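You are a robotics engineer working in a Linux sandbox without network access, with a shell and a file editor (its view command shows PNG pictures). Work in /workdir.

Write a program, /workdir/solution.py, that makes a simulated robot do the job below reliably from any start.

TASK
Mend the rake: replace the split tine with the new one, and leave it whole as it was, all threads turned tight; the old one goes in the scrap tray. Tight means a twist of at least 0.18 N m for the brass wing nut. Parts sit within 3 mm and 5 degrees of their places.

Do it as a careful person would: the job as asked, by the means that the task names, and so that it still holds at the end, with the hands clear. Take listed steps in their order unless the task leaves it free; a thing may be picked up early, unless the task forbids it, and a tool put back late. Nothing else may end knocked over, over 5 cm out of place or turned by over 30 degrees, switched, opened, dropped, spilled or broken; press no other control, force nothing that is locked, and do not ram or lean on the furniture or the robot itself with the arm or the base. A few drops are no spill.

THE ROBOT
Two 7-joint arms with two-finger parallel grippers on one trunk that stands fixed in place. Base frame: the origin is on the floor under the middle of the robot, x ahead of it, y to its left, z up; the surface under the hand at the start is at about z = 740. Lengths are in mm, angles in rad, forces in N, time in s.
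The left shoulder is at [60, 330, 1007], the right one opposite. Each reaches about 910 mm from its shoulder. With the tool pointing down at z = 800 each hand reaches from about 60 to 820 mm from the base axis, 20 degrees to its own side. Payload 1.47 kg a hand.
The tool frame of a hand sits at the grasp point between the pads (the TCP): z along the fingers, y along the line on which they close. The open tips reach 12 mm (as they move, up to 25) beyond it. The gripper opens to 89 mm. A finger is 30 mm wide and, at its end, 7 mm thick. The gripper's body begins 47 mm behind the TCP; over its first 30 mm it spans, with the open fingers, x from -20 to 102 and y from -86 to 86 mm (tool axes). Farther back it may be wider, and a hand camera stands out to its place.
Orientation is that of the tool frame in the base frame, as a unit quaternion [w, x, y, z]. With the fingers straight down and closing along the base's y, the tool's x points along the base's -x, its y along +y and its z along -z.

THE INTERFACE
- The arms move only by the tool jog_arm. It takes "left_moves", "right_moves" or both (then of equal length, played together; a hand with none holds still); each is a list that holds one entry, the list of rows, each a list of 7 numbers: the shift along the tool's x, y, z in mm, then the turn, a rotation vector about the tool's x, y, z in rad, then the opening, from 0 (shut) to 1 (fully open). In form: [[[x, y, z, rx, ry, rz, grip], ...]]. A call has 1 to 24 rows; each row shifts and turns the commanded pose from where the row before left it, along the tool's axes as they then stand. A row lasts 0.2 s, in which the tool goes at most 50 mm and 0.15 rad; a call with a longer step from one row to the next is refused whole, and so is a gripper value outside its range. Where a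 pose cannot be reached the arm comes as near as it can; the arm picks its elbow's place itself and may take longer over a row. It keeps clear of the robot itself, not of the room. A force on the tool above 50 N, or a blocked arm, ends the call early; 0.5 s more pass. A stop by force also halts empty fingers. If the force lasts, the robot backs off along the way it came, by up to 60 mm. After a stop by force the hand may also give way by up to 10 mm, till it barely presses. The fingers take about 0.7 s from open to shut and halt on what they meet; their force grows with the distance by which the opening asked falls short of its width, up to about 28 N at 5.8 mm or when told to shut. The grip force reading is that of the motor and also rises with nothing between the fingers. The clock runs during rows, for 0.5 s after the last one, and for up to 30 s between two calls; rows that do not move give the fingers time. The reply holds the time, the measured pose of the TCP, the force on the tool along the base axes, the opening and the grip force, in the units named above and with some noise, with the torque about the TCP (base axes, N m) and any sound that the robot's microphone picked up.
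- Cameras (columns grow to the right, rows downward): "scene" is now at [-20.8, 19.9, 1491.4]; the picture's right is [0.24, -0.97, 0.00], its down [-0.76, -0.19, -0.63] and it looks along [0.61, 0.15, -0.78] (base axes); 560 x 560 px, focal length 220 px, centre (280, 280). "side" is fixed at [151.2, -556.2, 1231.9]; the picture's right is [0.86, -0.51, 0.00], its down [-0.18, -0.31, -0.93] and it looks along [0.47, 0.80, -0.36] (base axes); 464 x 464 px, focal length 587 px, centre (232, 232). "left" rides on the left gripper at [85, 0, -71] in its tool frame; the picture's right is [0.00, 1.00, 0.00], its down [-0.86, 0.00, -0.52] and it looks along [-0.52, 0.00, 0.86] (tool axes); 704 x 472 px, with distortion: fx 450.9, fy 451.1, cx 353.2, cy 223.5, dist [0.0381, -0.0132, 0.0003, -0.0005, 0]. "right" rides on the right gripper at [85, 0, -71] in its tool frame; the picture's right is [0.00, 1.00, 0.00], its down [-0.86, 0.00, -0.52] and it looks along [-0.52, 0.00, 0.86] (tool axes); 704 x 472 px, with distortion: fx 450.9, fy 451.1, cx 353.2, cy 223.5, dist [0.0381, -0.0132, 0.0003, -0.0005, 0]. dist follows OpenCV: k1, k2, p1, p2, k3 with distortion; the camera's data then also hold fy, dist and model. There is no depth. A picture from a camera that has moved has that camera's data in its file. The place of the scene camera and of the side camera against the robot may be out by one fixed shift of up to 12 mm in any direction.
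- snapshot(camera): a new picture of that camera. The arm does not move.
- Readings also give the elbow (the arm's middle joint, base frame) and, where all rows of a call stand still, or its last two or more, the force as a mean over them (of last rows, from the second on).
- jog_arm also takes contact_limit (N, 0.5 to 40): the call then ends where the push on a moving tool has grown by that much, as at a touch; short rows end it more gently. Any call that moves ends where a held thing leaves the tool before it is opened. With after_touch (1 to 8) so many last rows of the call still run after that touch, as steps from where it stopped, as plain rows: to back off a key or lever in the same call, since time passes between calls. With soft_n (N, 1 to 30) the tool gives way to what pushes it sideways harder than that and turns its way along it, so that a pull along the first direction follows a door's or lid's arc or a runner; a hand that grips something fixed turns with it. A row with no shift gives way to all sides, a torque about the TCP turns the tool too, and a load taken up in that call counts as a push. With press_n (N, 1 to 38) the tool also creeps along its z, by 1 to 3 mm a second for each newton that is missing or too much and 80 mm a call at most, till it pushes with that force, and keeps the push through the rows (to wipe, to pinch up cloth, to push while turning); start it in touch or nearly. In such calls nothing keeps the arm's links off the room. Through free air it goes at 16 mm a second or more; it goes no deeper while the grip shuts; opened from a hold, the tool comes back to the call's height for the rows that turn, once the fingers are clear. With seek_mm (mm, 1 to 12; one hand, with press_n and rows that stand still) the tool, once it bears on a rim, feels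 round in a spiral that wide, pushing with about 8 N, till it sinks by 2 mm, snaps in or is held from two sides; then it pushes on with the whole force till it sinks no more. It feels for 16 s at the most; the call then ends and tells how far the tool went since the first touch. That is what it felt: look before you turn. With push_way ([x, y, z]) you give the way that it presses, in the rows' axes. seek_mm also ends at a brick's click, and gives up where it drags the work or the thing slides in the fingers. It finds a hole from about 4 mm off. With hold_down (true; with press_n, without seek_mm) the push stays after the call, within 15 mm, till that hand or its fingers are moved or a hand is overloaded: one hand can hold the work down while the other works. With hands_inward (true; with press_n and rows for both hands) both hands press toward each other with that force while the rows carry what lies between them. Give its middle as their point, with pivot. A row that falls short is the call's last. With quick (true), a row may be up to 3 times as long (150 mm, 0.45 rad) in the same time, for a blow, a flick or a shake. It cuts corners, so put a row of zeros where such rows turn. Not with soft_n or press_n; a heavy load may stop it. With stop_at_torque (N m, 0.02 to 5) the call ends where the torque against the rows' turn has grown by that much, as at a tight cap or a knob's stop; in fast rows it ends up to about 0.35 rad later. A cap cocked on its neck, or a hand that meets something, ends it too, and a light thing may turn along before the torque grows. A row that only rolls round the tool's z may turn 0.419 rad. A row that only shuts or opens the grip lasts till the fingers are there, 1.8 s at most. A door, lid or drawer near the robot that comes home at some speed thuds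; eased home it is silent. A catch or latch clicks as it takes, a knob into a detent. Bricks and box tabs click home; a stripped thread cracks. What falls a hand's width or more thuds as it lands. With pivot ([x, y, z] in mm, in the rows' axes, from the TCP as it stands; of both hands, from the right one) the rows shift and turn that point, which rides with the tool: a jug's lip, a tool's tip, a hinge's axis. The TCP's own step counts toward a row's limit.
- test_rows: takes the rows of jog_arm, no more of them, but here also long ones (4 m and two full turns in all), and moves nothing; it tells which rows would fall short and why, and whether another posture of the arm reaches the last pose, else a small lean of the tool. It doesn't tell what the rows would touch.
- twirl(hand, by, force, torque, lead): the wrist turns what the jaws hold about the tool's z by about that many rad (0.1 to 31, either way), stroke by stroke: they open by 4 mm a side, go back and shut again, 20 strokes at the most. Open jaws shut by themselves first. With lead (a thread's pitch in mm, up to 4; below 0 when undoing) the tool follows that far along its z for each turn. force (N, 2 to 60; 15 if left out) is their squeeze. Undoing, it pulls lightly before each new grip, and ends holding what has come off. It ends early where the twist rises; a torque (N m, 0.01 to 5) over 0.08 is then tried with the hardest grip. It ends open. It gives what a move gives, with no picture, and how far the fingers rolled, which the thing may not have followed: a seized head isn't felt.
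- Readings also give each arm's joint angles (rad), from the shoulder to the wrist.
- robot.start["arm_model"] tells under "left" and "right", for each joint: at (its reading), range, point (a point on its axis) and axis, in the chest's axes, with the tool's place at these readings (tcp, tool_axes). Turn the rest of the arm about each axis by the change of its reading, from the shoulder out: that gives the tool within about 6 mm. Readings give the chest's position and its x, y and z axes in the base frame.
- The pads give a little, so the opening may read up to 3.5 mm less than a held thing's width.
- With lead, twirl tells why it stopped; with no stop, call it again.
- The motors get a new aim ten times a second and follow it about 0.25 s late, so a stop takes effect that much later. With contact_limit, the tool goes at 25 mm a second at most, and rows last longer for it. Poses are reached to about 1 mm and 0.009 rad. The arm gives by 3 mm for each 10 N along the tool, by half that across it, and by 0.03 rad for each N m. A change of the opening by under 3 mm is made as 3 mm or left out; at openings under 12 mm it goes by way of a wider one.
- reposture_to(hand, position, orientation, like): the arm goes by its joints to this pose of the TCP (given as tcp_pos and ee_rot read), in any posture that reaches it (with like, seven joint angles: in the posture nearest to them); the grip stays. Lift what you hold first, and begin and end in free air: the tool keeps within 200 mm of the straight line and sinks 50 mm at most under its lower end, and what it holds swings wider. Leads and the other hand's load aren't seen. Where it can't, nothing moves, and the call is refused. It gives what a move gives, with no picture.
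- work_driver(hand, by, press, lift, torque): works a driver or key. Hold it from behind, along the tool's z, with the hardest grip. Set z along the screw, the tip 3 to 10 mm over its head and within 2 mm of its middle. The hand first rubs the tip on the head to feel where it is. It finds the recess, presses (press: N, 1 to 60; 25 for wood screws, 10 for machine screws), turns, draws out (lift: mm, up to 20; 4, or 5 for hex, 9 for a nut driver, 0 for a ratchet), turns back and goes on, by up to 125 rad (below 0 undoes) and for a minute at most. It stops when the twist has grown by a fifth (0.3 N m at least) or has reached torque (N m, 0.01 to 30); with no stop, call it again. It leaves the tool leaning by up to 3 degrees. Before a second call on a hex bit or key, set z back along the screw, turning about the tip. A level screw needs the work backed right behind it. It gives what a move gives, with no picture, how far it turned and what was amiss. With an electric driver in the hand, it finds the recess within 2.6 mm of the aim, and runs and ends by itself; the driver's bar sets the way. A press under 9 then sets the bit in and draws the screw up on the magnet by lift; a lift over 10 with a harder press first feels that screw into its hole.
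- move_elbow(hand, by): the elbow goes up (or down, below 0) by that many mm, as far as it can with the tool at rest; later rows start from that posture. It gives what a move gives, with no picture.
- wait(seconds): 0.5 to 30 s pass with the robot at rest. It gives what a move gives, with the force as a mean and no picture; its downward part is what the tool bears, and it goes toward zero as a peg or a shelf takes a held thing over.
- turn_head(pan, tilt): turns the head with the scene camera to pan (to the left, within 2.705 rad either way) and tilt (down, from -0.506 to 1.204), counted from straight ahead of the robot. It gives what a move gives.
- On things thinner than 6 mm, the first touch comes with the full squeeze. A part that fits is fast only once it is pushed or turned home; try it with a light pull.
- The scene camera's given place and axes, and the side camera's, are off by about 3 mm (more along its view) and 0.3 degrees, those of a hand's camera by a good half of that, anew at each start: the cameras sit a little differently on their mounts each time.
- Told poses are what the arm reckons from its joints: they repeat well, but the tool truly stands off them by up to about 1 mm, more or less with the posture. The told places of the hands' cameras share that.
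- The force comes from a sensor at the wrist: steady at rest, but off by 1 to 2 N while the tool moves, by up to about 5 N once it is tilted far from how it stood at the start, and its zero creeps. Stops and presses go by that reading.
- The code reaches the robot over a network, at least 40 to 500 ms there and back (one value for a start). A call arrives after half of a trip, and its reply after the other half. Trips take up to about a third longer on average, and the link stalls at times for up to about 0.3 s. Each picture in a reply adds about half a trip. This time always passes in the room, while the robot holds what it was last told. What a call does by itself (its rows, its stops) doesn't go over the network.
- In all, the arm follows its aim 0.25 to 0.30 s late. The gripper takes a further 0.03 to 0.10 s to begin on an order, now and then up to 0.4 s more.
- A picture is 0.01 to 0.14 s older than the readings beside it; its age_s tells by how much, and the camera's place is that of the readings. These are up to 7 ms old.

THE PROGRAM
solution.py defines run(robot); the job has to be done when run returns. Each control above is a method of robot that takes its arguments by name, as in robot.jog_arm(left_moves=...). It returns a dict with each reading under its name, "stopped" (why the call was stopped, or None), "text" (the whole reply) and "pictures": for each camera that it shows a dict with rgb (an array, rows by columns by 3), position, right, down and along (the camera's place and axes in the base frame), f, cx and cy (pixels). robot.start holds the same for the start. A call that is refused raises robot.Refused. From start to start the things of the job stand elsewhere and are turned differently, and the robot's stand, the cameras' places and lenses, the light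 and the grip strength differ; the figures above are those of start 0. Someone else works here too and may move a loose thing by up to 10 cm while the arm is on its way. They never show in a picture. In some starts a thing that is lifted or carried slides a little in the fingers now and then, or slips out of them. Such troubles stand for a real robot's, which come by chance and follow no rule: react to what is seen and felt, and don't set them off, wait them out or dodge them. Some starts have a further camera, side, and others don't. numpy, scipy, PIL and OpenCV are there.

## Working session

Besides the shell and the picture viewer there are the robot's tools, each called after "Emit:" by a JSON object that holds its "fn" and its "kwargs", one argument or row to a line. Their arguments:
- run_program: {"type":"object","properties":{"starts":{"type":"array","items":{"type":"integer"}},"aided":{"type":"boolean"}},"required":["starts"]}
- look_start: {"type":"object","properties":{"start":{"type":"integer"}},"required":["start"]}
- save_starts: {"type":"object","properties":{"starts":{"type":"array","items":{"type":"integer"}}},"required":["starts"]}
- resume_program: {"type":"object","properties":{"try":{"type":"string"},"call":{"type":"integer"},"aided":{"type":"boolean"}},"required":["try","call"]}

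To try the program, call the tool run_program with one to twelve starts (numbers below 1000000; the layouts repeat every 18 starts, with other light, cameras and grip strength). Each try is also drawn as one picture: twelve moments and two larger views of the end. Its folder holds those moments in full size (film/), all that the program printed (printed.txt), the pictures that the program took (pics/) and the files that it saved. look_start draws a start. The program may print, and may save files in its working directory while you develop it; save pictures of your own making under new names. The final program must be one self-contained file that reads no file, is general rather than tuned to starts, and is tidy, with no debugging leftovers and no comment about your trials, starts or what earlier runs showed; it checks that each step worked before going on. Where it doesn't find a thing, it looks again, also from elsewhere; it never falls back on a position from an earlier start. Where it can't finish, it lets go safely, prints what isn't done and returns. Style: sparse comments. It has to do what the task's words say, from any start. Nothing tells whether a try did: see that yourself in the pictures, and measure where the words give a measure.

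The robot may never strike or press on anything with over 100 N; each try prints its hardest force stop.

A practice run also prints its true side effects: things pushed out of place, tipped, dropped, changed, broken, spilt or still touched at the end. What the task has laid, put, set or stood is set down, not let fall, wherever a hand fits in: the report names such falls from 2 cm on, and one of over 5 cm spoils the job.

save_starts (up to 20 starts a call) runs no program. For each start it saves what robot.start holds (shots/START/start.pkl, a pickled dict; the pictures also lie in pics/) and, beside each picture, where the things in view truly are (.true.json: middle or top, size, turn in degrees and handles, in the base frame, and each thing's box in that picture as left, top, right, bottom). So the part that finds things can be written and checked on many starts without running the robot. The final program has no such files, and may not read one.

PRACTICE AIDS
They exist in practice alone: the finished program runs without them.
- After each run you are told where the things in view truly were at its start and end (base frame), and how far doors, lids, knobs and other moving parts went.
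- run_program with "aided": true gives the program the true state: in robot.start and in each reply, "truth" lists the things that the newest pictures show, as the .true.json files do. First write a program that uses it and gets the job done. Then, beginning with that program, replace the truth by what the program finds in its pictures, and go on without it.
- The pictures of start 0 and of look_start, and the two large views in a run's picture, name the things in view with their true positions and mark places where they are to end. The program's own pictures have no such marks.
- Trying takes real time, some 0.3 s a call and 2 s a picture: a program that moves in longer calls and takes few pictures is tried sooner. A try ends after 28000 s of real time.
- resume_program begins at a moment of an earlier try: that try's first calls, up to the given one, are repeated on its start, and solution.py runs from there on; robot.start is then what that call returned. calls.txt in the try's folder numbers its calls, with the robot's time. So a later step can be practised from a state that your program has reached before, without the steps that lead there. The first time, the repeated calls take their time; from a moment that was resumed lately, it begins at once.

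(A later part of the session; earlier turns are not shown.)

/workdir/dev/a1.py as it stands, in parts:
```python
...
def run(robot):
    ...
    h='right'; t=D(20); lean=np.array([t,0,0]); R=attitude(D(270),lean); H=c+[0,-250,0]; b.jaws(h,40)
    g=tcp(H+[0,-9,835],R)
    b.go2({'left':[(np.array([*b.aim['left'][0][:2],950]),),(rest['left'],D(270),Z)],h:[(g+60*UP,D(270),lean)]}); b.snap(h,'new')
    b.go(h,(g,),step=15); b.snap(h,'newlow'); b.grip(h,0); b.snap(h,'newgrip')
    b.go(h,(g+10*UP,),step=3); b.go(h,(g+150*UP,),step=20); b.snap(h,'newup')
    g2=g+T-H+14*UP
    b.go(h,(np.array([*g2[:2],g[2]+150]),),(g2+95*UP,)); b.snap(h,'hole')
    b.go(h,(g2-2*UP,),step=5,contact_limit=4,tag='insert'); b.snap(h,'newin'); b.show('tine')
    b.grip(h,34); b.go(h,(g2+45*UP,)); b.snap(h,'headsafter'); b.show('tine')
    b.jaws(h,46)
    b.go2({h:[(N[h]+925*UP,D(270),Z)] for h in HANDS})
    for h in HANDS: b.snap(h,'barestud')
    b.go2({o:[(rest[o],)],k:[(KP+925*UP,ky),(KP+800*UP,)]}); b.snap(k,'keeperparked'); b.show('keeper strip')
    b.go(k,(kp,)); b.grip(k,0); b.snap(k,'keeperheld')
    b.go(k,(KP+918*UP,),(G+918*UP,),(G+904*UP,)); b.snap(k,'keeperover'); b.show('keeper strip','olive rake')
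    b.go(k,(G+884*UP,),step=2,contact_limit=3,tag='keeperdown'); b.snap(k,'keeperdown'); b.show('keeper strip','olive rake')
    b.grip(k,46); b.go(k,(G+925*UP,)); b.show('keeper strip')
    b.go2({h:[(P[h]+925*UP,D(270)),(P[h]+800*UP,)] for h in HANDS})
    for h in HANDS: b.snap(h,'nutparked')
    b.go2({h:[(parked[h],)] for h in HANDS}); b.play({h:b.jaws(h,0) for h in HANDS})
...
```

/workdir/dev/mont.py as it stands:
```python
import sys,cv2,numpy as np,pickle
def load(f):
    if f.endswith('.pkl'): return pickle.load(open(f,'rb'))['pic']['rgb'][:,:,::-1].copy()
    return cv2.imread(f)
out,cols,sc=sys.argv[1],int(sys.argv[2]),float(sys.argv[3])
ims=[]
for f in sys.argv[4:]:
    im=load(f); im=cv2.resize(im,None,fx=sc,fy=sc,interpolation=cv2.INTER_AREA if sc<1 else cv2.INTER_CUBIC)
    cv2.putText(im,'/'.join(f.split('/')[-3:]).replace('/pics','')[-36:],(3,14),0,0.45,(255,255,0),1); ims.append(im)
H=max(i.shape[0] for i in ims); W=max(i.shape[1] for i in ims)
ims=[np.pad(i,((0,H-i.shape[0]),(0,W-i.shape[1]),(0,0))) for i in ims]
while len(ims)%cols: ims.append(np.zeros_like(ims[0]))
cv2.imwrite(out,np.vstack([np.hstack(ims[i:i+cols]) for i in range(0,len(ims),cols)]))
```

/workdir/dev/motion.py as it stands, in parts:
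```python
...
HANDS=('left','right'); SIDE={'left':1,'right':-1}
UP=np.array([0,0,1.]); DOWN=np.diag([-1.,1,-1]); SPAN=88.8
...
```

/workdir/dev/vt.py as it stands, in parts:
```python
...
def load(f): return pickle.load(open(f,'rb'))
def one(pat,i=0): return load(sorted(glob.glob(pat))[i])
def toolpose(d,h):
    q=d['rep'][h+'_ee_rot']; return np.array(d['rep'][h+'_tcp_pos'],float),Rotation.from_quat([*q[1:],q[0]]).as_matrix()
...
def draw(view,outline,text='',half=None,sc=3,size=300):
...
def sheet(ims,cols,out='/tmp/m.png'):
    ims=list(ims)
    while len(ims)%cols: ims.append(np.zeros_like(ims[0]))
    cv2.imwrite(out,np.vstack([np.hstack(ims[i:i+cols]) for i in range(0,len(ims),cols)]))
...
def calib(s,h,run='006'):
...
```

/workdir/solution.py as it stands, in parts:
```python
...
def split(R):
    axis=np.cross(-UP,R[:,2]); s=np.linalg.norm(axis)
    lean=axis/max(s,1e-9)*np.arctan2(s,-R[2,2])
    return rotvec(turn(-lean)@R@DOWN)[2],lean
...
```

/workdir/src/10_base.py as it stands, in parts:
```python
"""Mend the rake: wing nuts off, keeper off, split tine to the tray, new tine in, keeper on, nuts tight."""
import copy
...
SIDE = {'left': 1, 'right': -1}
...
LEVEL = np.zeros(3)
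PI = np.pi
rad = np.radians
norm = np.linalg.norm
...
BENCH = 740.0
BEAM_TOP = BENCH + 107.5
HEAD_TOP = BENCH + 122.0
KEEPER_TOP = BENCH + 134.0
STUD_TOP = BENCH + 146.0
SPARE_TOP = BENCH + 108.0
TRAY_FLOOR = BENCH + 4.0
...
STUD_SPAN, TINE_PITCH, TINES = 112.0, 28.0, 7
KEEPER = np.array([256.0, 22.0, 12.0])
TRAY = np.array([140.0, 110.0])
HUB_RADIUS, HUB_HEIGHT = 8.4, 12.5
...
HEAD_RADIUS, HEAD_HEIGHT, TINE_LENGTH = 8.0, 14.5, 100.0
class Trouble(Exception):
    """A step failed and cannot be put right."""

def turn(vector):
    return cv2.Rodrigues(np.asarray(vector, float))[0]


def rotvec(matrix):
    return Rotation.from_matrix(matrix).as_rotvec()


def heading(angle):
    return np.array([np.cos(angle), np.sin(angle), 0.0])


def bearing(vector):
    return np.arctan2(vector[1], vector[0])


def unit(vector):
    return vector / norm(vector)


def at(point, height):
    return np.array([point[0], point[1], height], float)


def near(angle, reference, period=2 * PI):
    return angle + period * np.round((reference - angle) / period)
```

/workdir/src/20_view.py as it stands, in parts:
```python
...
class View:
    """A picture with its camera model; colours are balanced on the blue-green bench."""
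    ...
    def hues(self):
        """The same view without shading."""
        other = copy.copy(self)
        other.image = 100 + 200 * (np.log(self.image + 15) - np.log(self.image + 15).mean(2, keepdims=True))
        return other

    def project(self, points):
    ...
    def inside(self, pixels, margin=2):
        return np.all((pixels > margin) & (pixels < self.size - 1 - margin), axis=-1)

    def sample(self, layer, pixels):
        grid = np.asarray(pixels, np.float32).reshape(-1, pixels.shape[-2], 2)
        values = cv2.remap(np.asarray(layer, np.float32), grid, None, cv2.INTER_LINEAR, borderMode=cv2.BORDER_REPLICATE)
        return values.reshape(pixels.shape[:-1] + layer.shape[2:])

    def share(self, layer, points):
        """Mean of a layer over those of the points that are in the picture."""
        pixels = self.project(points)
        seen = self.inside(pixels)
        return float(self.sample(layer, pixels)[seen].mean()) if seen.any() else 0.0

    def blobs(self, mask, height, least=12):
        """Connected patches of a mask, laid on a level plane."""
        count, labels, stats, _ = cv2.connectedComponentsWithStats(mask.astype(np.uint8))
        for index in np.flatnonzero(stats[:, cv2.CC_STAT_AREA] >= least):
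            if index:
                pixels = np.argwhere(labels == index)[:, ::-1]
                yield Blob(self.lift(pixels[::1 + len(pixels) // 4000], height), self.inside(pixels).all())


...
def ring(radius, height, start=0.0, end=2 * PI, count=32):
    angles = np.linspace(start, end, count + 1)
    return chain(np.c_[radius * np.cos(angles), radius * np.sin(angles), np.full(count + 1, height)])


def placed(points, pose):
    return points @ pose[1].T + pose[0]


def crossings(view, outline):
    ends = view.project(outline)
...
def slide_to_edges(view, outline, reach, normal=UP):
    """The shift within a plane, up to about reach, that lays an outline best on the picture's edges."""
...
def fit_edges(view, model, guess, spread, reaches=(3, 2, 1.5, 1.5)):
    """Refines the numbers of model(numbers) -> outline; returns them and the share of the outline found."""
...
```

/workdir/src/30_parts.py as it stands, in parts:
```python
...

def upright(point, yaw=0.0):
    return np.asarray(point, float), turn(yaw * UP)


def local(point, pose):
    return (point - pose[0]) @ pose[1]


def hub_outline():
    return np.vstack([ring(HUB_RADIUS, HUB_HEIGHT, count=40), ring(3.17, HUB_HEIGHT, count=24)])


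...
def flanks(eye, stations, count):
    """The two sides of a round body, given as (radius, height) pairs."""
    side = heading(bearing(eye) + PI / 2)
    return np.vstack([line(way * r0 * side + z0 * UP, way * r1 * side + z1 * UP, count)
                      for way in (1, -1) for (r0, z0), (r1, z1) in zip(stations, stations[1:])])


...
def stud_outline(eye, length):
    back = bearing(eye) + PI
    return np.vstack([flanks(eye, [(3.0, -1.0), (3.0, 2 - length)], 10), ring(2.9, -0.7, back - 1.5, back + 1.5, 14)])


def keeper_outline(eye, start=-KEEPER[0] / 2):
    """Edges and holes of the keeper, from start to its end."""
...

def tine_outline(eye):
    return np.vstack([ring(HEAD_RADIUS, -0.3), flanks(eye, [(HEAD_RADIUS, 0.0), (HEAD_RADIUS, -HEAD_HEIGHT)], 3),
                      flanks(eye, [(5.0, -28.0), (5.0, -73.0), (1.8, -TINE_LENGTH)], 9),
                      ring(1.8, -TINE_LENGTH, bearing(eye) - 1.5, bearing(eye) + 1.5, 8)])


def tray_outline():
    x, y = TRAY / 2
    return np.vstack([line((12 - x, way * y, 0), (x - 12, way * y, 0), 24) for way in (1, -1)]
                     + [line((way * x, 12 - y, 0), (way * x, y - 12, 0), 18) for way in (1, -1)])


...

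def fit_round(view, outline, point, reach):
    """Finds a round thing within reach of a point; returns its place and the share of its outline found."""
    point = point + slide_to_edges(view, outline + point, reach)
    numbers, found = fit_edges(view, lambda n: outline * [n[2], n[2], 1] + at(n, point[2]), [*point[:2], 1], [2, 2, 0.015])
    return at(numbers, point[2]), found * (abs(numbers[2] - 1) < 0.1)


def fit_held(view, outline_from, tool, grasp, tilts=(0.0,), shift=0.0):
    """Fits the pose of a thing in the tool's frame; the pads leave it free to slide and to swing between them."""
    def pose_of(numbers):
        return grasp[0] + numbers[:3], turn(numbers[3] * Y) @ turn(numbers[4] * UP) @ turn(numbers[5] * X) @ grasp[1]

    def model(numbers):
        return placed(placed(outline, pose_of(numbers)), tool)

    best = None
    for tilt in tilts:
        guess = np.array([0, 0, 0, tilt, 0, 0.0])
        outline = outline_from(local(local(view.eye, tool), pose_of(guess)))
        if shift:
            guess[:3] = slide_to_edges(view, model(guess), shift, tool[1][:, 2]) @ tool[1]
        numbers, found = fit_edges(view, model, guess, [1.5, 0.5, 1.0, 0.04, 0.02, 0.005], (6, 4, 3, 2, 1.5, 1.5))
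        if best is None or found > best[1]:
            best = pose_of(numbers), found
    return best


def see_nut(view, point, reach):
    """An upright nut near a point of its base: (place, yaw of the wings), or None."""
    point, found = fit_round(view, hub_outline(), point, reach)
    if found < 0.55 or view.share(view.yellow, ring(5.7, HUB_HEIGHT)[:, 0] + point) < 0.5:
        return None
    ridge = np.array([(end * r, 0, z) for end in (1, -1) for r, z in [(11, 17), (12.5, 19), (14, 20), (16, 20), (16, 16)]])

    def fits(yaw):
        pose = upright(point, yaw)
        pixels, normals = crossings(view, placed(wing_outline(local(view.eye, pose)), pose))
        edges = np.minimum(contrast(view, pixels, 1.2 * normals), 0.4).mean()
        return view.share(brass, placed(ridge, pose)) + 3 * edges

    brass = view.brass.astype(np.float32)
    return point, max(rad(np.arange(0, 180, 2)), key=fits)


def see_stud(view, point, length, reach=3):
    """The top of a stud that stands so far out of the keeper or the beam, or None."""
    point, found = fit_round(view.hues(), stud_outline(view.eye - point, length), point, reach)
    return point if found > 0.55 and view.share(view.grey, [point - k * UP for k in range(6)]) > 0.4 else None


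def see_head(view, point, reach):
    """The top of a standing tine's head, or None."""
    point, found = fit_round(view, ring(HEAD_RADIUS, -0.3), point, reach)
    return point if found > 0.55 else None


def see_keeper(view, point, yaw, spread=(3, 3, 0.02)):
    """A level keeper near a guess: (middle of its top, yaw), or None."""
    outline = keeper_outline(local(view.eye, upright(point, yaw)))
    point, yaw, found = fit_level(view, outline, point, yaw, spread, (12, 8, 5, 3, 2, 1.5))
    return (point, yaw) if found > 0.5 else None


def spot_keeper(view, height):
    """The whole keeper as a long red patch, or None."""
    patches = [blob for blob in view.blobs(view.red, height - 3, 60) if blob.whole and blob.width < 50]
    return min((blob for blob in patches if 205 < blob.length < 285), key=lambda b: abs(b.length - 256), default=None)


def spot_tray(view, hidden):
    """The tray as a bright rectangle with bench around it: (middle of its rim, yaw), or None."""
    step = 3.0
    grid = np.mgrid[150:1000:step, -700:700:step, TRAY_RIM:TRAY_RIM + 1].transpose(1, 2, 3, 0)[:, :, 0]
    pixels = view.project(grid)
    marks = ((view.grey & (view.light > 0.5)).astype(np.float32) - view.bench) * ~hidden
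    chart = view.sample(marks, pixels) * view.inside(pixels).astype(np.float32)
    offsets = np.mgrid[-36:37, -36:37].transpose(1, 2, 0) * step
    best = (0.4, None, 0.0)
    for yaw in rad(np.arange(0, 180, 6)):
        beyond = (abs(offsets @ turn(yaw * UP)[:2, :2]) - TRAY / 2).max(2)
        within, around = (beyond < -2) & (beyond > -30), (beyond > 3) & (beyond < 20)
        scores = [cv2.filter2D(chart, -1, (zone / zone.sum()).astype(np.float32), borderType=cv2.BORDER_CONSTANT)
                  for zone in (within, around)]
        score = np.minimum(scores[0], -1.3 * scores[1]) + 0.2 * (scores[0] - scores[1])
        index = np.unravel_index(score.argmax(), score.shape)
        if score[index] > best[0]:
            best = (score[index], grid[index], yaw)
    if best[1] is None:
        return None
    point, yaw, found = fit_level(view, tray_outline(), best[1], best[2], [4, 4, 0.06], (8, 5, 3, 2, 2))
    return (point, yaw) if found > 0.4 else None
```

View /tmp/m.png

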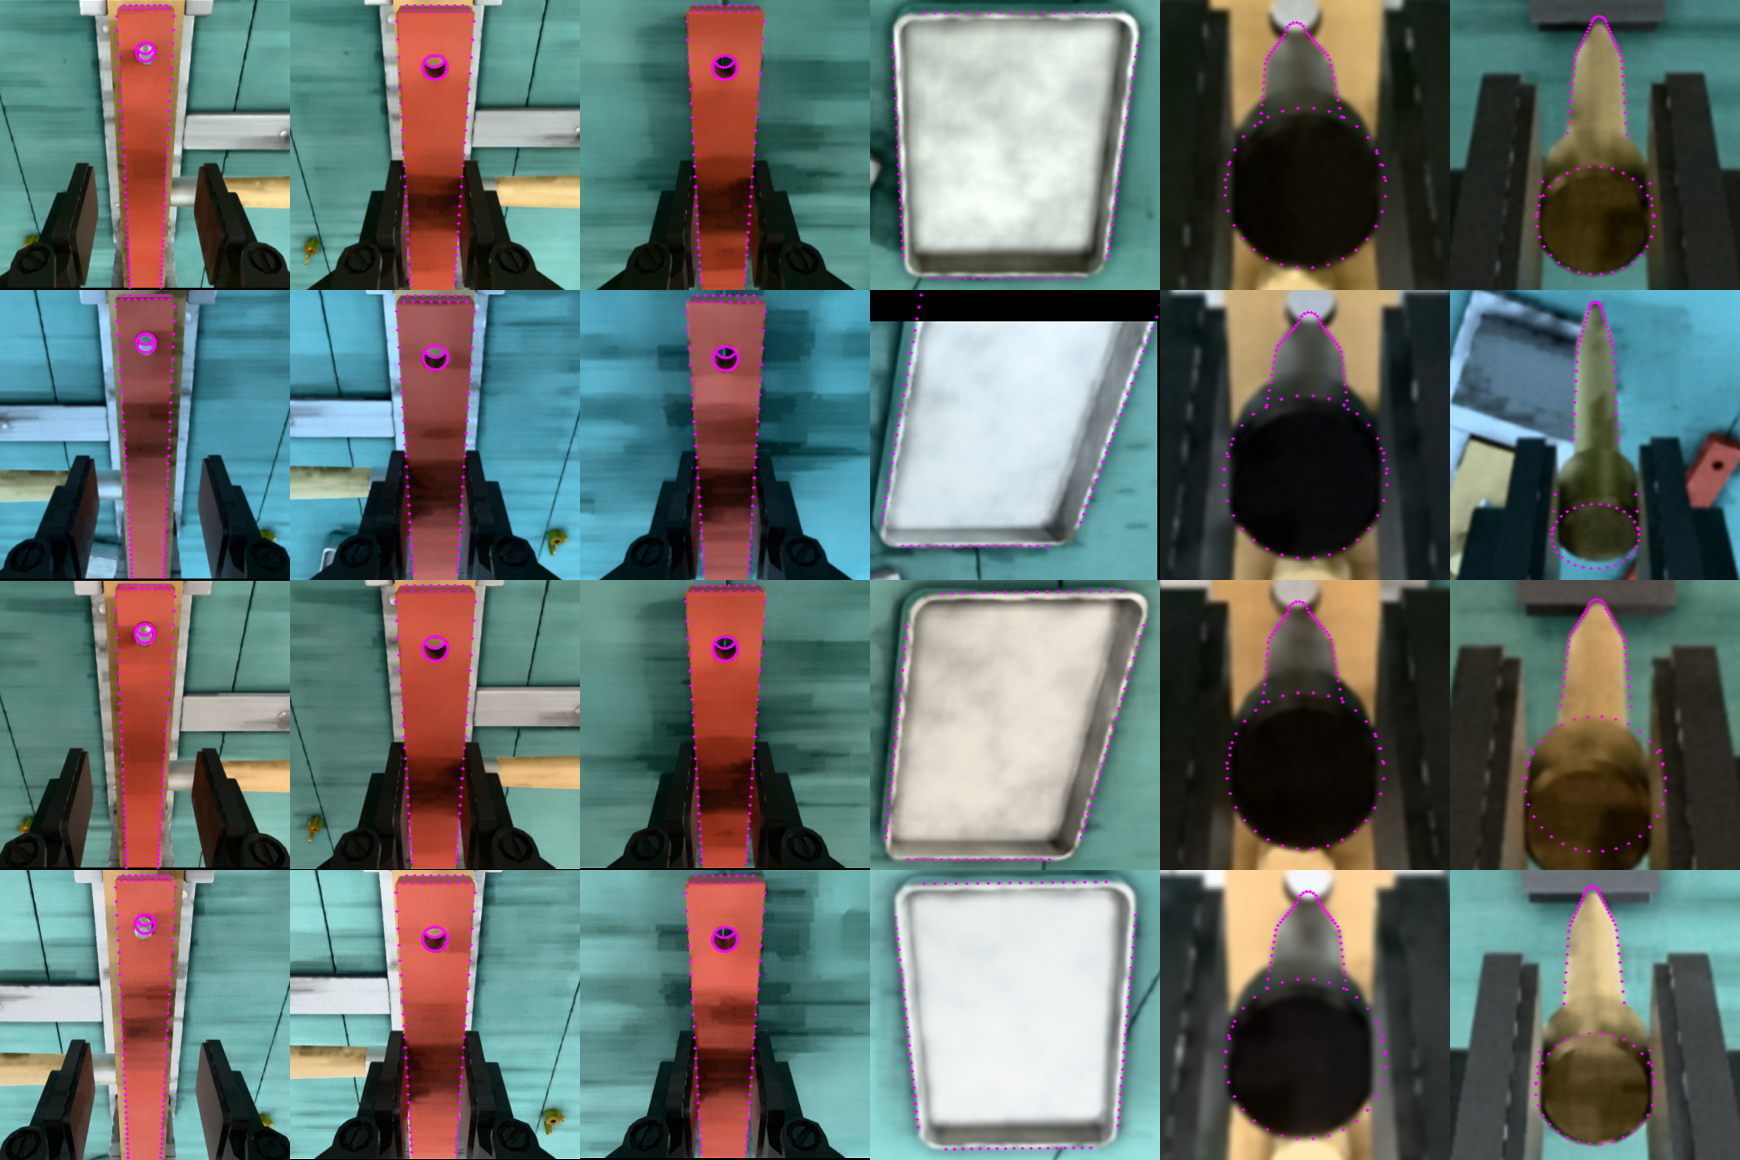

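```bash
cd /workdir; python3 - <<'E'
p='/workdir/src/30_parts.py'; s=open(p).read()
old=s[s.index('def fit_round'):s.index('def fit_held')]
new='''def fit_round(view, outline, point, reach):
    """Finds a round thing within reach of a point; returns its place and the share of its outline found."""
    radius = norm(outline[..., :2], axis=-1).max()
    point = point + slide_to_edges(view, outline + point, reach)
    numbers, found = fit_edges(view, lambda n: outline * [n[2], n[2], 1] + at(n, point[2]),
                               [*point[:2], 1], [2, 2, 0.15 / radius])
    return at(numbers, point[2]), found * (abs(numbers[2] - 1) * radius < 0.8)


'''
s=s.replace(old,new)
old=s[s.index('def tine_outline'):s.index('def tray_outline')]
new='''def tine_outline(eye):
    front = bearing(eye)
    return np.vstack([ring(HEAD_RADIUS - 0.2, 0.0, count=40), ring(HEAD_RADIUS, -HEAD_HEIGHT, front - 1.5, front + 1.5, 12),
                      flanks(eye, [(5.0, -35.0), (5.0, -73.0), (1.8, -TINE_LENGTH)], 8),
                      ring(1.8, -TINE_LENGTH, front - 1.5, front + 1.5, 8)])


'''
s=s.replace(old,new)
old=s[s.index('    best = None\n    for tilt'):s.index('def see_nut')]
new='''    fits = []
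    for tilt in tilts:
        guess = np.array([0, 0, 0, tilt, 0, 0.0])
        outline = outline_from(local(local(view.eye, tool), pose_of(guess)))
        shift = slide_to_edges(view, model(guess), reach, tool[1][:, 2]) @ tool[1]
        for start in (guess, guess + [*shift, 0, 0, 0]):
            numbers, found = fit_edges(view, model, start, [1.5, 0.5, 1.0, 0.04, 0.02, 0.005], (6, 4, 3, 2, 1.5, 1.5))
            fits.append((pose_of(numbers), found))
    return max(fits, key=lambda fit: fit[1])


'''
s=s.replace(old,new).replace('tilts=(0.0,), shift=0.0','tilts=(0.0,), reach=4.0')
s=s.replace("found > 0.55 and view.share(view.grey","found > 0.45 and view.share(view.grey")
s=s.replace("ring(HEAD_RADIUS, -0.3), point, reach","ring(HEAD_RADIUS - 0.2, 0.0), point, reach")
open(p,'w').write(s)
E
cat > /tmp/t.py <<'E'
exec(open('dev/vt.py').read())
dg=np.degrees; ims=[]
for s in (0,2,5,12):
  R=f'runs/006_start{s}/'; C={h:calib(s,h) for h in HANDS}
  o=[]
  for h in HANDS:
    n,e=C[h]
    for nm,L in (('stud',12),('barestud',38.5)):
        d=one(R+f'*_{nm}_{h}.pkl'); v=View(d['pic'],e); p=at(n,886); r,q=fit_round(v.hues(),stud_outline(v.eye-p,L),p,3); o+=[round(q,2),see_stud(v,p,L) is not None]
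  print(s,*o)
  for nm,h,lean,off in (('oldup','left',30,(6,13)),('tray_left','left',30,(6,13)),('newup','right',20,(9,13)),('hole','right',20,(9,13))):
    d=one(R+f'*{nm}*'); v=View(d['pic'],C[h][1]); tool=toolpose(d,h); a=rad(lean)
    up=np.array([np.sin(a),0,-np.cos(a)]); fw=np.array([np.cos(a),0,np.sin(a)])
    g=(np.array([-15,0,25.])+off[0]*fw+off[1]*up,np.c_[fw,-Y,up])
    t0=time.time(); g2,q=fit_held(v,tine_outline,tool,g,rad(np.arange(-24,25,4)),3); t0=time.time()-t0
    print('   ',nm,g2[0]-g[0],dg(rotvec(g2[1]@g[1].T)),'tip',placed(-100*UP,g2)-placed(-100*UP,g),round(q,2),round(t0,2))
  for nm,h in (('heads','left'),('hole','right'),('headsafter','right')):
    d=one(R+f'*_{nm}_*'); v=View(d['pic'],C[h][1]); c=at(C[h][0],862)-112*SIDE[h]*Y; o=[]
    for i in range(-3,4):
        p=c+28*i*Y
        if v.inside(v.project(p),25): r,q=fit_round(v,ring(7.8,0),p,3); o.append(f'{i}:{(r-p)[:2].round(1)} {q:.2f} L{v.share(v.light,ring(4,0)[:,0]+p):.2f} y{v.share(v.yellow,ring(4,0)[:,0]+p):.1f}')
    print('   ',nm,' | '.join(o).replace('  ',' '))
  d=one(R+'*_new_*'); v=View(d['pic'],C['right'][1]); p=at(C['right'][0],848)-138*Y; r,q=fit_round(v,ring(7.8,0),p,8); print('    new',r-p,q)
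E
python3 /tmp/t.py; cat > /tmp/t2.py <<'E'
exec(open('dev/vt.py').read())
for s in list(range(18))+list(range(100,120)):
    d=load(f'shots/{s}/start.pkl'); th={}
    for f in glob.glob(f'shots/{s}/pics/*.true.json'):
        for t in json.load(open(f))['things']: th[t['name']]=t
    o=[]
    for cam,p in d['pictures'].items():
        b=spot_keeper(View(p),874)
        if b: o.append(f"{cam[:2]} {(b.middle-th['keeper strip']['centre'])[:2].round()} {np.degrees(b.yaw)%180:.0f} {b.length:.0f}x{b.width:.0f}")
    print(s,' | '.join(o))
print(d['arm_model']['left'])
E
python3 /tmp/t2.py | cut -c1-900
```

```text
0 0.94 True 0.94 True 0.94 True 0.94 True
    oldup [-1.37 -0.1   0.43] [0.02 1.12 0.25] tip [ 0.33 -0.34  1.39] 0.64 0.22
    tray_left [-2.64  0.48  0.64] [ -0.08 -24.65   0.79] tip [-34.2   -0.34 -28.1 ] 0.71 0.23
    newup [-2.03 -0.54 -0.26] [-0.13  1.24 -0.71] tip [0.01 0.09 0.45] 0.75 0.22
    hole [-3.09 -0.25  0.09] [-0.16  1.45 -0.88] tip [-0.69  0.52  0.93] 0.67 0.21
    heads -3:[0.4 2.1] 0.75 L1.23 y1.0 | -2:[0.4 1.6] 0.97 L1.16 y1.0 | -1:[0.3 1.2] 0.91 L0.53 y0.0 | 0:[-0.  0.7] 0.81 L1.29 y1.0
    hole -3:[2.5 4.1] 0.31 L0.25 y1.0 | -2:[-3.1 0.2] 0.47 L0.59 y1.0 | -1:[-3.1 -2.6] 0.16 L0.67 y1.0 | 0:[-0.2 1. ] 0.91 L1.26 y1.0 | 1:[-0.7 0.7] 0.81 L1.29 y1.0 | 2:[-0.8 0.6] 0.66 L1.31 y1.0
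    headsafter -3:[-0.4 0.4] 0.75 L1.11 y1.0 | -2:[-0.3 0.2] 0.84 L1.12 y1.0 | -1:[-1.1 -0.2] 0.78 L1.22 y1.0 | 0:[-0.6 0. ] 0.59 L1.31 y1.0 | 1:[-0.9 0. ] 0.78 L1.31 y1.0 | 2:[-1.5 -0.4] 0.84 L1.33 y1.0
    new [-0.71 -0.32  0.  ] 0.75
2 0.91 True 1.0 True 0.62 True 0.38 False
    oldup [ 0.85 -0.12  0.3 ] [-0.02  1.01 -0.05] tip [ 2.38 -0.06  1.17] 0.65 0.23
    tray_left [ 1.03  0.44 -0.17] [-0.01  1.15 -0.02] tip [2.79 0.48 0.82] 0.67 0.24
    newup [ 1.11 -0.05  0.35] [ 0.34 17.93  0.98] tip [31.72 -0.95  6.31] 0.68 0.22
    hole [1.35 0.1  0.16] [ 0.39 18.36  1.16] tip [32.69 -0.94  6.14] 0.64 0.22
    heads -3:[ 0.3 -0.2] 0.84 L1.19 y1.0 | -2:[-0. -0.3] 0.81 L1.16 y1.0 | -1:[-0.2 -0.4] 0.84 L0.54 y0.0 | 0:[-0.5 -0.7] 0.81 L1.18 y1.0
    hole -3:[0.1 0.5] 0.81 L1.21 y1.0 | -2:[-0.4 0.2] 0.84 L1.24 y1.0 | -1:[-1.4 -3.7] 0.12 L0.63 y1.0 | 0:[-0.1 0.2] 0.91 L1.24 y1.0 | 1:[-1.7 3.7] 0.50 L0.32 y0.2 | 2:[ 4.7 -2.9] 0.25 L0.49 y0.4 | 3:[0.7 1.9] 0.22 L0.17 y0.0
    headsafter -3:[-0.6 -0.7] 0.94 L1.25 y1.0 | -2:[-0.9 -0.7] 0.81 L1.24 y1.0 | -1:[-0.9 -1.5] 0.81 L1.28 y1.0 | 0:[-0.8 -1.1] 0.75 L1.31 y1.0 | 1:[-1.2 -1.2] 0.56 L0.96 y0.7 | 2:[-1.2 -1.3] 0.53 L0.39 y0.0 | 3:[-5.  3.2] 0.41 L0.10 y0.0
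    new [ 3.81 -2.5   0.  ] 0.0
5 0.97 True 1.0 True 0.71 True 0.97 True
    oldup [-0.09 -0.29 -0.32] [-0.04  0.9  -0.3 ] tip [1.28 0.02 0.46] 0.66 0.21
    tray_left [ 0.36  0.34 -0.02] [-0.04  0.75 -0.33] tip [1.5  0.68 0.63] 0.67 0.21
    newup [-3.26  0.55 -0.06] [-0.19  0.83 -1.07] tip [-1.89  1.48  0.43] 0.64 0.21
    hole [-3.2   0.43  0.01] [-0.27  0.52 -1.59] tip [-2.33  1.81  0.31] 0.7 0.21
    heads -3:[-0.  1.9] 0.81 L1.28 y1.0 | -2:[-0.3 1.5] 0.97 L1.22 y1.0 | -1:[-0.3 1.3] 0.94 L0.53 y0.0 | 0:[-0.4 1. ] 0.84 L1.25 y1.0
    hole -3:[-0.4 0.7] 0.53 L0.47 y1.0 | -2:[-3.1 -1. ] 0.44 L0.54 y1.0 | -1:[ 1.1 -3.8] 0.25 L0.62 y0.8 | 0:[0.1 1. ] 0.81 L1.27 y1.0 | 1:[-0.3 0.5] 0.81 L1.31 y1.0 | 2:[0.1 0.2] 0.84 L1.36 y1.0
    headsafter -3:[-0.1 0.7] 0.84 L1.10 y1.0 | -2:[0. 0.5] 0.94 L1.13 y1.0 | -1:[-0.4 -0. ] 0.88 L1.23 y1.0 | 0:[-0.  0.4] 0.84 L1.31 y1.0 | 1:[-0.3 -0.3] 0.91 L1.32 y1.0 | 2:[-0.2 -0.5] 0.91 L1.38 y1.0
    new [-0.28  0.04  0.  ] 0.71875
12 0.59 True 0.94 True 0.88 True 0.91 True
    oldup [-0.14 -0.42  0.15] [-0.05  0.96 -0.35] tip [ 1.32 -0.05  0.98] 0.61 0.21
    tray_left [-0.8   0.56  0.84] [-0.09  1.08 -0.67] tip [0.85 1.27 1.77] 0.64 0.22
    newup [ 0.59 -0.23 -0.8 ] [-0.09  0.2  -0.53] tip [ 0.93  0.24 -0.68] 0.74 0.21
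    hole [-0.56 -0.11 -0.26] [-0.05  1.42 -0.29] tip [1.78 0.14 0.56] 0.76 0.21
    heads -3:[-0.1 1.5] 0.75 L1.09 y1.0 | -2:[-0.3 1. ] 0.84 L1.09 y1.0 | -1:[-0.7 -1.1] 0.59 L0.64 y0.0 | 0:[-0.7 0.3] 0.84 L1.14 y1.0
    hole -3:[-1.4 3.5] 0.53 L0.33 y1.0 | -2:[ 3.5 -2.3] 0.62 L0.65 y1.0 | -1:[-2.6 -4. ] 0.28 L0.70 y0.9 | 0:[-0.5 0.7] 0.88 L1.06 y1.0 | 1:[-0.8 0.5] 0.91 L1.08 y1.0 | 2:[-0.9 0.4] 0.94 L1.08 y1.0
    headsafter -3:[ 0.4 -0.1] 0.88 L1.01 y1.0 | -2:[ 0.3 -0.4] 0.56 L1.02 y1.0 | -1:[ 0.6 -0.5] 0.72 L1.07 y1.0 | 0:[-0.4 0.1] 0.91 L1.09 y1.0 | 1:[-0.5 0.1] 0.94 L1.10 y1.0 | 2:[-0.6 0.1] 0.91 L1.11 y1.0
    new [ 0.21 -0.46  0.  ] 0.625
0 sc [7. 3.] 86 216x38 | le [-6.  3.] 90 252x30 | si [12. 10.] 90 255x38
1 sc [-9. 11.] 91 213x45 | si [-8. -0.] 89 240x37
2 sc [14. -3.] 87 206x39 | ri [ -2. -22.] 91 209x38 | si [8. 1.] 89 259x35
3 sc [4. 6.] 91 239x41 | le [-0. -6.] 89 259x33 | si [ 4. -1.] 90 263x33
4 sc [ 5. -5.] 87 207x38 | ri [-3. -1.] 90 257x33 | si [ 4. 12.] 90 241x32
5 si [10.  5.] 91 243x30
6 sc [-0. -6.] 89 239x33 | si [1. 3.] 90 260x29
7 sc [  4. -11.] 87 210x43 | si [3. 8.] 89 259x31
8 sc [ 9. 10.] 87 216x40 | si [-1.  6.] 90 258x28
9 sc [  5. -23.] 87 224x38 | si [  4. -10.] 90 254x33
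10 sc [-2.  6.] 91 258x40 | si [-16.  12.] 90 267x35
11 sc [6. 6.] 91 258x38 | ri [-2.  1.] 91 256x33 | le [-0. -2.] 89 262x33 | si [ 6. 14.] 90 247x31
12 sc [-2.  9.] 88 223x32 | ri [0. 4.] 90 257x32 | si [3. 4.] 89 259x28
13 sc [ 2. -4.] 83 241x49 | ri [ -8. -23.] 90 211x34 | si [2. 8.] 90 260x32
14 sc [ 4. -2.] 90 241x37 | ri [ -3. -22.] 89 215x34 | si [ 4. -2.] 90 269x38
15 sc [-4.  2.] 87 220x42 | ri [-4.  1.] 91 259x33 | le [1. 0.] 89 257x31 | si [-6.  8.] 90 264x30
16 si [2. 9.] 90 264x31
17 sc [-9.  3.] 89 213x37 | si [-4. 11.] 89 230x28
100 sc [-5.  4.] 90 231x31 | si [-3.  2.] 90 265x33
101 sc [  0. -11.] 85 216x39 | ri [-7. -0.] 90 257x34 | si [ 1. -3.] 89 264x39
102 sc [ -4. -10.] 87 210x38 | si [-6. -9.] 91 251x33
103 sc [-2. -0.] 92 257x39 | si [-9.  5.] 90 263x32
104 sc [ 2. -9.] 90 206x26 | si [ 4. -6.] 90 259x28
105 sc [2. 3.] 87 236x38 | le [-2. -2.] 90 258x32 | si [ 7. 17.] 89 252x30
106 si [-0.  5.] 90 230x27
107 sc [ -5. -14.] 89 215x37 | ri [-6. -2.] 90 255x32 | si [0. 4.] 90 257x35
108 si [10. -3.] 90 272x38
109 sc [10.  7.] 93 216x42 | le [-0. 16.] 90 228x35 | si [ 6. 14.] 90 257x29
110 sc [ -7. -19.] 87 223x34 | si [-4.  1.] 90 268x39
111 sc [ 5. -0.] 89 237x39 | ri [-5. -3.] 90 257x33 | si [-2.  3.] 90 263x28
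112 sc [-3.  0.] 87 233x43 | ri [-2. -1.] 90 257x30 | si [-9.  1.] 90 248x37
113 sc [-7.  2.] 88 217x41 | si [-15.  -4.] 90 239x41
114 sc [-0. -0.] 91 219x42 | si [-5.  6.] 90 261x29
115 sc [-11.   9.] 88 211x49 | si [-12.   3.] 91 261x31
116 sc [-10.   1.] 89 235x38 | ri [ -1. -17.] 88 222x35 | si [ -5. -18.] 90 220x26
117 sc [  5. -12.] 88 257x38 | le [-4. -0.] 89 257x32 | si [ 6. -2.] 91 250x31
118 sc [-8. 14.] 87 209x37 | si [-10.  15.] 90 258x30
119 sc [13.  5.] 89 225x38 | si [ 7. -2.] 90 253x41
{'at': [1.19241, -0.58259, -0.47456, 2.01516, -0.25499, 1.6537, -2.37557], 'range': [[-3.05433, 3.05433], [-2.02458, 2.05949], [-3.05433, 3.05433], [-0.05236, 3.15905], [-3.05433, 3.05433], [-1.65806, 3.10669], [-3.05433, 3.05433]], 'point': [[60.0, 330.0, 0.0], [60.0, 330.0, 0.0], [0.5, 479.8, 244.7], [37.2, 452.4, 270.4], [292.3, 234.3, 373.5], [292.3, 234.3, 373.5], [347.1, 181.6, 276.5]], 'axis': [[0.0, 0.0, -1.0], [0.9293, 0.3694, 0.0], [0.2032, -0.5113, -0.835], [0.6857, 0.6831, -0.2514], [-0.7184, 0.6906, -0.0829], [0.693, 0.7209, 0.0], [-0.0001, 0.0001, 1.0]], 'slides': [False, False, False, False, False, False, False], 'tcp': [347.1, 181.6, 126.7], 'tool_axes': [[-1.0, -0.0004, -0.0001], [-0.0004, 1.0, -0.0001], [0.0001, -0.0001, -1.0]]}
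```

```bash
cd /workdir; cat > /tmp/t.py <<'E'
exec(open('dev/vt.py').read())
ims=[]
for s,h,nm,L in ((2,'right','barestud',38.5),(2,'right','stud',12),(12,'left','stud',12),(12,'left','barestud',38.5)):
    n,e=calib(s,h); d=one(f'runs/006_start{s}/*_{nm}_{h}.pkl'); v=View(d['pic'],e); p=at(n,886); r,q=fit_round(v.hues(),stud_outline(v.eye-p,L),p,3)
    ims+=[draw(w,stud_outline(v.eye-p,L)+r,f'{q:.2f}',size=220) for w in (v,v.hues())]
    print(d['pic']['rgb'][int(v.project(r-5*UP)[1]),int(v.project(r-5*UP)[0])-14:int(v.project(r-5*UP)[0])+1].T)
sheet(ims,8)
E
python3 /tmp/t.py
```

```text
[[184 185 186 184 180 187 218 224 226 223 212 198 178 166 150]
 [191 191 194 194 192 210 249 255 255 255 255 247 229 216 198]
 [154 156 158 160 166 196 245 255 255 255 255 255 244 237 223]]
[[ 93  90  88  84  76  90 122 158 188 202 207 199 185 169 166]
 [ 42  40  41  42  46  83 142 194 233 250 255 247 232 217 213]
 [ 34  32  35  39  48  93 159 215 251 255 255 255 254 239 237]]
[[129 125 120 136 191 243 251 228 192 179 183 189 203 221 236]
 [ 56  55  58  89 163 230 248 227 191 177 182 188 202 221 237]
 [ 46  47  51  84 160 228 244 222 185 170 174 180 195 216 232]]
[[145 136 135 135 156 205 245 255 255 255 235 211 199 198 209]
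 [117 109 111 114 141 197 242 255 255 255 234 211 198 197 209]
 [ 75  68  72  81 116 182 235 255 255 253 230 204 190 189 202]]
```

View /tmp/m.png

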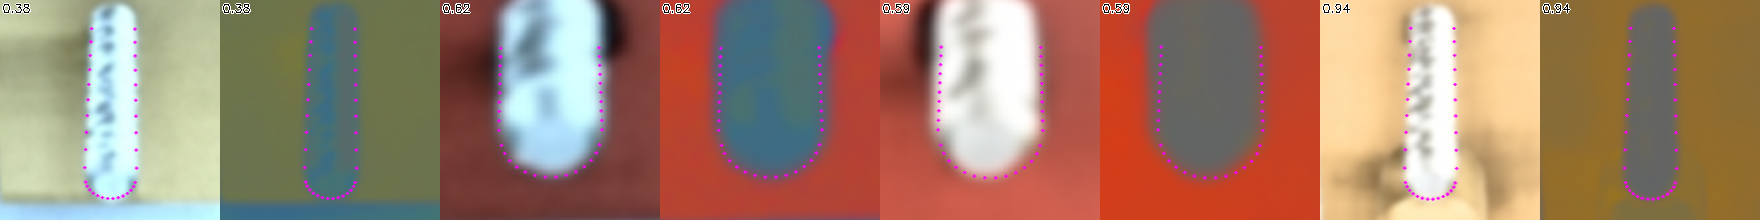

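```bash
cd /workdir; python3 - <<'E'
p='/workdir/src/20_view.py'; s=open(p).read()
s=s.replace('''        other.image = 100 + 200 * (np.log(self.image + 15) - np.log(self.image + 15).mean(2, keepdims=True))''','''        other, logs = copy.copy(self), np.log(self.image + 15)
        other.image = 100 + 400 * (logs - logs.mean(2, keepdims=True))''').replace("        other = copy.copy(self)\n","")
s=s.replace('''    def blobs(self''','''    def covered(self, boxes):
        """Mask of the pixels that show one of the boxes."""
        mask = np.zeros(self.light.shape, np.uint8)
        for pose, low, high in boxes:
            points = placed(np.stack(np.meshgrid(*np.linspace(low, high, 7).T), -1).reshape(-1, 3), pose)
            points = points[(points - self.eye) @ self.axes[2] > 20]
            if len(points):
                cv2.fillConvexPoly(mask, cv2.convexHull(self.project(points).astype(np.int32)), 1)
        return mask.astype(bool)

    def blobs(self''')
open(p,'w').write(s)
p='/workdir/src/10_base.py'; s=open(p).read()
s=s.replace('''def turn(vector):''','''class Again(Exception):
    """A step went wrong and has to be begun again."""


def turn(vector):''')
s+='''

def raised(pose, by):
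    return pose[0] + by * UP, pose[1]


def upright(point, yaw=0.0):
    return np.asarray(point, float), turn(yaw * UP)


def placed(points, pose):
    return points @ pose[1].T + pose[0]


def local(points, pose):
    return (points - pose[0]) @ pose[1]


def compose(outer, inner):
    return placed(inner[0], outer), outer[1] @ inner[1]


def inverse(pose):
    return -pose[0] @ pose[1], pose[1].T

'''
s=s.replace('\n\n\n\ndef raised','\n\n\ndef raised')
open(p,'w').write(s)
p='/workdir/src/20_view.py'; s=open(p).read()
s=s.replace('''def placed(points, pose):
    return points @ pose[1].T + pose[0]


''',''); open(p,'w').write(s)
p='/workdir/src/30_parts.py'; s=open(p).read()
s=s[:s.index('def upright')]+s[s.index('def hub_outline'):]
s=s.replace("fits.append((pose_of(numbers), found))\n    return max(fits, key=lambda fit: fit[1])","fits.append((found - 0.4 * abs(numbers[3]), pose_of(numbers), found))\n    return max(fits, key=lambda fit: fit[0])[1:]")
s=s.replace("found > 0.45 and view.share(view.grey","found > 0.4 and view.share(view.grey")
old=s[s.index('def spot_keeper'):s.index('def spot_tray')]
s=s.replace(old,'')
open(p,'w').write(s)
E
cat > src/40_arms.py <<'E'

# ---------------------------------------------------------------- the arms

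FULL_OPENING = 88.8
SAFE_HEIGHT = STUD_TOP + 50
MOST_STRETCH = 636.0


def attitude(yaw, lean=LEVEL):
    """Fingers down with the camera toward -heading(yaw), then leaned by a level rotation vector."""
    return turn(lean) @ turn(yaw * UP) @ np.diag([-1.0, 1.0, -1.0])


def yaw_and_lean(rotation):
    axis = np.cross(-UP, rotation[:, 2])
    lean = axis / max(norm(axis), 1e-9) * np.arctan2(norm(axis), -rotation[2, 2])
    return bearing(-(turn(-lean) @ rotation)[:, 0]), lean


def pitched(yaw, pitch, roll=0.0):
    """An attitude with the camera's side lowered by pitch, then rolled about heading(yaw)."""
    return turn(roll * heading(yaw)) @ attitude(yaw, pitch * heading(yaw - PI / 2))


def other(hand):
    return HANDS[hand == 'left']


def shoulder(hand):
    return np.array([60.0, 330.0 * SIDE[hand], 1007.0])


def middle_yaw(hand, point):
    """The yaw at which the last joint is in the middle of its range."""
    return PI + bearing(point - shoulder(hand))


def stretch(hand, pose):
    """Distance from the shoulder to the wrist."""
    x, y, z = local(shoulder(hand), pose)
    return np.hypot(z + 247, np.hypot(x, y) - 76)


def within_reach(hand, pose):
    point, rotation = pose
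    for _ in range(100):
        if stretch(hand, (point, rotation)) < MOST_STRETCH + 4:
            break
        point = point + 4 * heading(middle_yaw(hand, point))
    return point, rotation


def hand_points(width):
    half = width / 2
    slices = [(25, -15, 15, half + 7), (0, -15, 15, half + 14), (-25, -18, 18, half + 28), (-52, -20, 20, half + 42),
              (-85, -20, 20, half + 42), (-50, 40, 102, 46), (-100, -40, 102, 55), (-170, -45, 45, 55)]
    return np.array([(x, y, z) for z, back, front, side in slices
                     for x in np.linspace(back, front, 5) for y in np.linspace(-side, side, 7)])


def gap(points, boxes):
    """Least distance from points to boxes, each given as pose, low corner and high corner."""
    return min(norm(np.maximum(np.maximum(low - local(points, pose), local(points, pose) - high), 0), axis=1).min()
               for pose, low, high in boxes)


class Arms:
    def __init__(self, robot):
        self.robot, self.state = robot, dict(robot.start)
        self.opening = dict.fromkeys(HANDS, FULL_OPENING)
        self.held = dict.fromkeys(HANDS, 0.0)
        self.mount_error = dict.fromkeys(HANDS, LEVEL)

    def pose(self, hand):
        w, x, y, z = self.state[hand + '_ee_rot']
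        return np.array(self.state[hand + '_tcp_pos'], float), Rotation.from_quat([x, y, z, w]).as_matrix()

    def yaw(self, hand):
        point, rotation = self.pose(hand)
        last_joint = self.state[hand + '_joint angles'][6]
        return near(yaw_and_lean(rotation)[0], middle_yaw(hand, point) + SIDE[hand] * last_joint)

    def width(self, hand):
        return self.state[hand + '_grip_width']

    def force(self, hand):
        return np.array(self.state[hand + '_contact_force'], float)

    def twist(self, hand):
        return self.state[hand + '_torque'][2]

    def look(self, camera):
        return View(self.robot.snapshot(camera=camera)['pictures'][camera], self.mount_error.get(camera, LEVEL))

    def row(self, hand, shift=LEVEL, spin=LEVEL):
        return [*map(float, shift), *map(float, spin), min(self.opening[hand] / FULL_OPENING, 1.0)]

    def still(self, hand, count=1):
        return [self.row(hand)] * count

    def jaws(self, hand, width):
        self.opening[hand] = float(width)
        if width:
            self.held[hand] = 0.0
        return self.still(hand)

    def roll(self, hand, yaw_change, step=0.4):
        count = int(np.ceil(abs(yaw_change) / step))
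        return [self.row(hand, spin=-yaw_change / count * UP) for _ in range(count)]

    def path(self, hand, goals, step):
        point, rotation = self.pose(hand)
        yaw, lean, rows = self.yaw(hand), yaw_and_lean(rotation)[1], []
        for goal in goals:
            new_yaw, new_lean = yaw_and_lean(goal[1])
            new_yaw, start = near(new_yaw, middle_yaw(hand, goal[0])), point
            if abs(new_yaw - yaw) > 0.6:
                rows += self.roll(hand, new_yaw - yaw)
                yaw, rotation = new_yaw, attitude(new_yaw, lean)
            count = int(max(norm(goal[0] - start) / step, (abs(new_yaw - yaw) + norm(new_lean - lean)) / 0.14)) + 1
            for part in np.arange(1, count + 1) / count:
                ahead = start + part * (goal[0] - start)
                turned = attitude(yaw + part * (new_yaw - yaw), lean + part * (new_lean - lean))
                rows.append(self.row(hand, (ahead - point) @ rotation, rotvec(rotation.T @ turned)))
                point, rotation = ahead, turned
            yaw, lean = new_yaw, new_lean
            rows += self.still(hand)
        return rows

    def play(self, rows, **options):
        """Runs rows for one or both hands; tells whether they ran to their end."""
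        count = max(map(len, rows.values()))
        rows = {hand: moves + self.still(hand, count - len(moves)) for hand, moves in rows.items()}
        for first in range(0, count, 24):
            reply = self.robot.jog_arm(**{hand + '_moves': [moves[first:first + 24]] for hand, moves in rows.items()},
                                       **options)
            self.state.update(reply)
            for hand in HANDS:
                if self.width(hand) < self.held[hand] - 3:
                    self.held[hand] = 0.0
                    raise Again(f'a part slipped out of the {hand} hand')
            if reply['stopped'] or 'out of reach' in reply['text']:
                return False
        return True

    def run_through(self, routes, step=45):
        if not self.play({hand: self.path(hand, goals, step) + self.still(hand) for hand, goals in routes.items()}):
            raise Again('a move was cut short')

    def go(self, hand, *goals, step=45):
        self.run_through({hand: goals}, step)

    def rise(self, hand, by, step=45):
        self.go(hand, raised(self.pose(hand), by), step=step)

    def settle(self, goals, tolerance=0.3):
        for _ in range(4):
            off = {hand: [goal] for hand, goal in goals.items()
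                   if norm(goal[0] - self.pose(hand)[0]) + 100 * norm(rotvec(goal[1].T @ self.pose(hand)[1])) > tolerance}
            if not off:
                return
            self.run_through(off, 15)

    def feel(self, hand, *goals, limit=3.0, step=2.0):
        """Moves until something is touched; tells whether it was."""
        return not self.play({hand: self.path(hand, goals, step)}, contact_limit=limit)

    def open(self, hand, width):
        self.play({hand: self.jaws(hand, width)})

    def grip(self, hand, least, most):
        self.play({hand: self.jaws(hand, 0) + self.still(hand)})
        if not least < self.width(hand) < most:
            self.open(hand, self.width(hand) + 15)
            raise Again(f'the {hand} hand missed its grip')
        self.held[hand] = least

    def rest_pose(self, hand):
        return np.array([380.0, 340.0 * SIDE[hand], SAFE_HEIGHT + 80]), attitude(PI + SIDE[hand] * PI / 2)

    def travel(self, goals, height=SAFE_HEIGHT):
        """Up, across and down to the goals; an idle hand that is in the way goes aside first."""
        routes = {}
        for hand, goal in goals.items():
            here, idle = self.pose(hand), other(hand)
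            passed = np.linspace(here[0], goal[0], 20) - self.pose(idle)[0]
            if idle not in goals and not self.held[idle] and (
                    norm(passed[:, :2], axis=1).min() < 200 or SIDE[hand] * passed[-1, 1] < 100):
                self.travel({idle: self.rest_pose(idle), hand: here})
            routes[hand] = [goal]
            if norm((goal[0] - here[0])[:2]) > 4 or norm(rotvec(goal[1].T @ here[1])) > 0.1:
                routes[hand][:0] = [within_reach(hand, (at(pose[0], max(pose[0][2], height)), pose[1]))
                                    for pose in (here, goal)]
        self.run_through(routes)

E
cat > src/50_job.py <<'E'

# ---------------------------------------------------------------- the job

NUT_GRIP = 27.0      # height of the TCP over a nut's base
NUT_FREE = 6.0       # thread between a seated nut and a loose one, at 1 mm a turn
NUT_OPENING = 46.0
KEEPER_GRIP = np.array([55.0, 0.0, 14.0])
TINE_HEIGHT = STUD_TOP + 130
LOOK_HEIGHT = BENCH + 240
TIGHT = 0.27


def triangulate(sights, height=None):
    """Where rays meet: (place, error of the camera's mount); the error is found only if the height is known."""
    rows, sums = [], []
    for view, point in sights:
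        across = np.eye(3) - np.outer(unit(point - view.eye), unit(point - view.eye))
        rows.append(across if height is None else np.c_[across[:, :2], -across @ view.axes.T])
        sums.append(across @ (view.eye - (height or 0) * UP))
    numbers = np.linalg.lstsq(np.vstack(rows), np.concatenate(sums), rcond=None)[0]
    return (numbers, LEVEL) if height is None else (at(numbers, height), numbers[2:])


def tine_grip(top, yaw, pitch, behind):
    """Tool pose for a standing tine: tilted so that one corner of the fingers passes the heads beside it."""
    rotation = pitched(yaw, -pitch)
    return top + behind * heading(yaw) - 13 * UP - rotation @ [-15, 0, 25], rotation


class Job:
    def __init__(self, robot):
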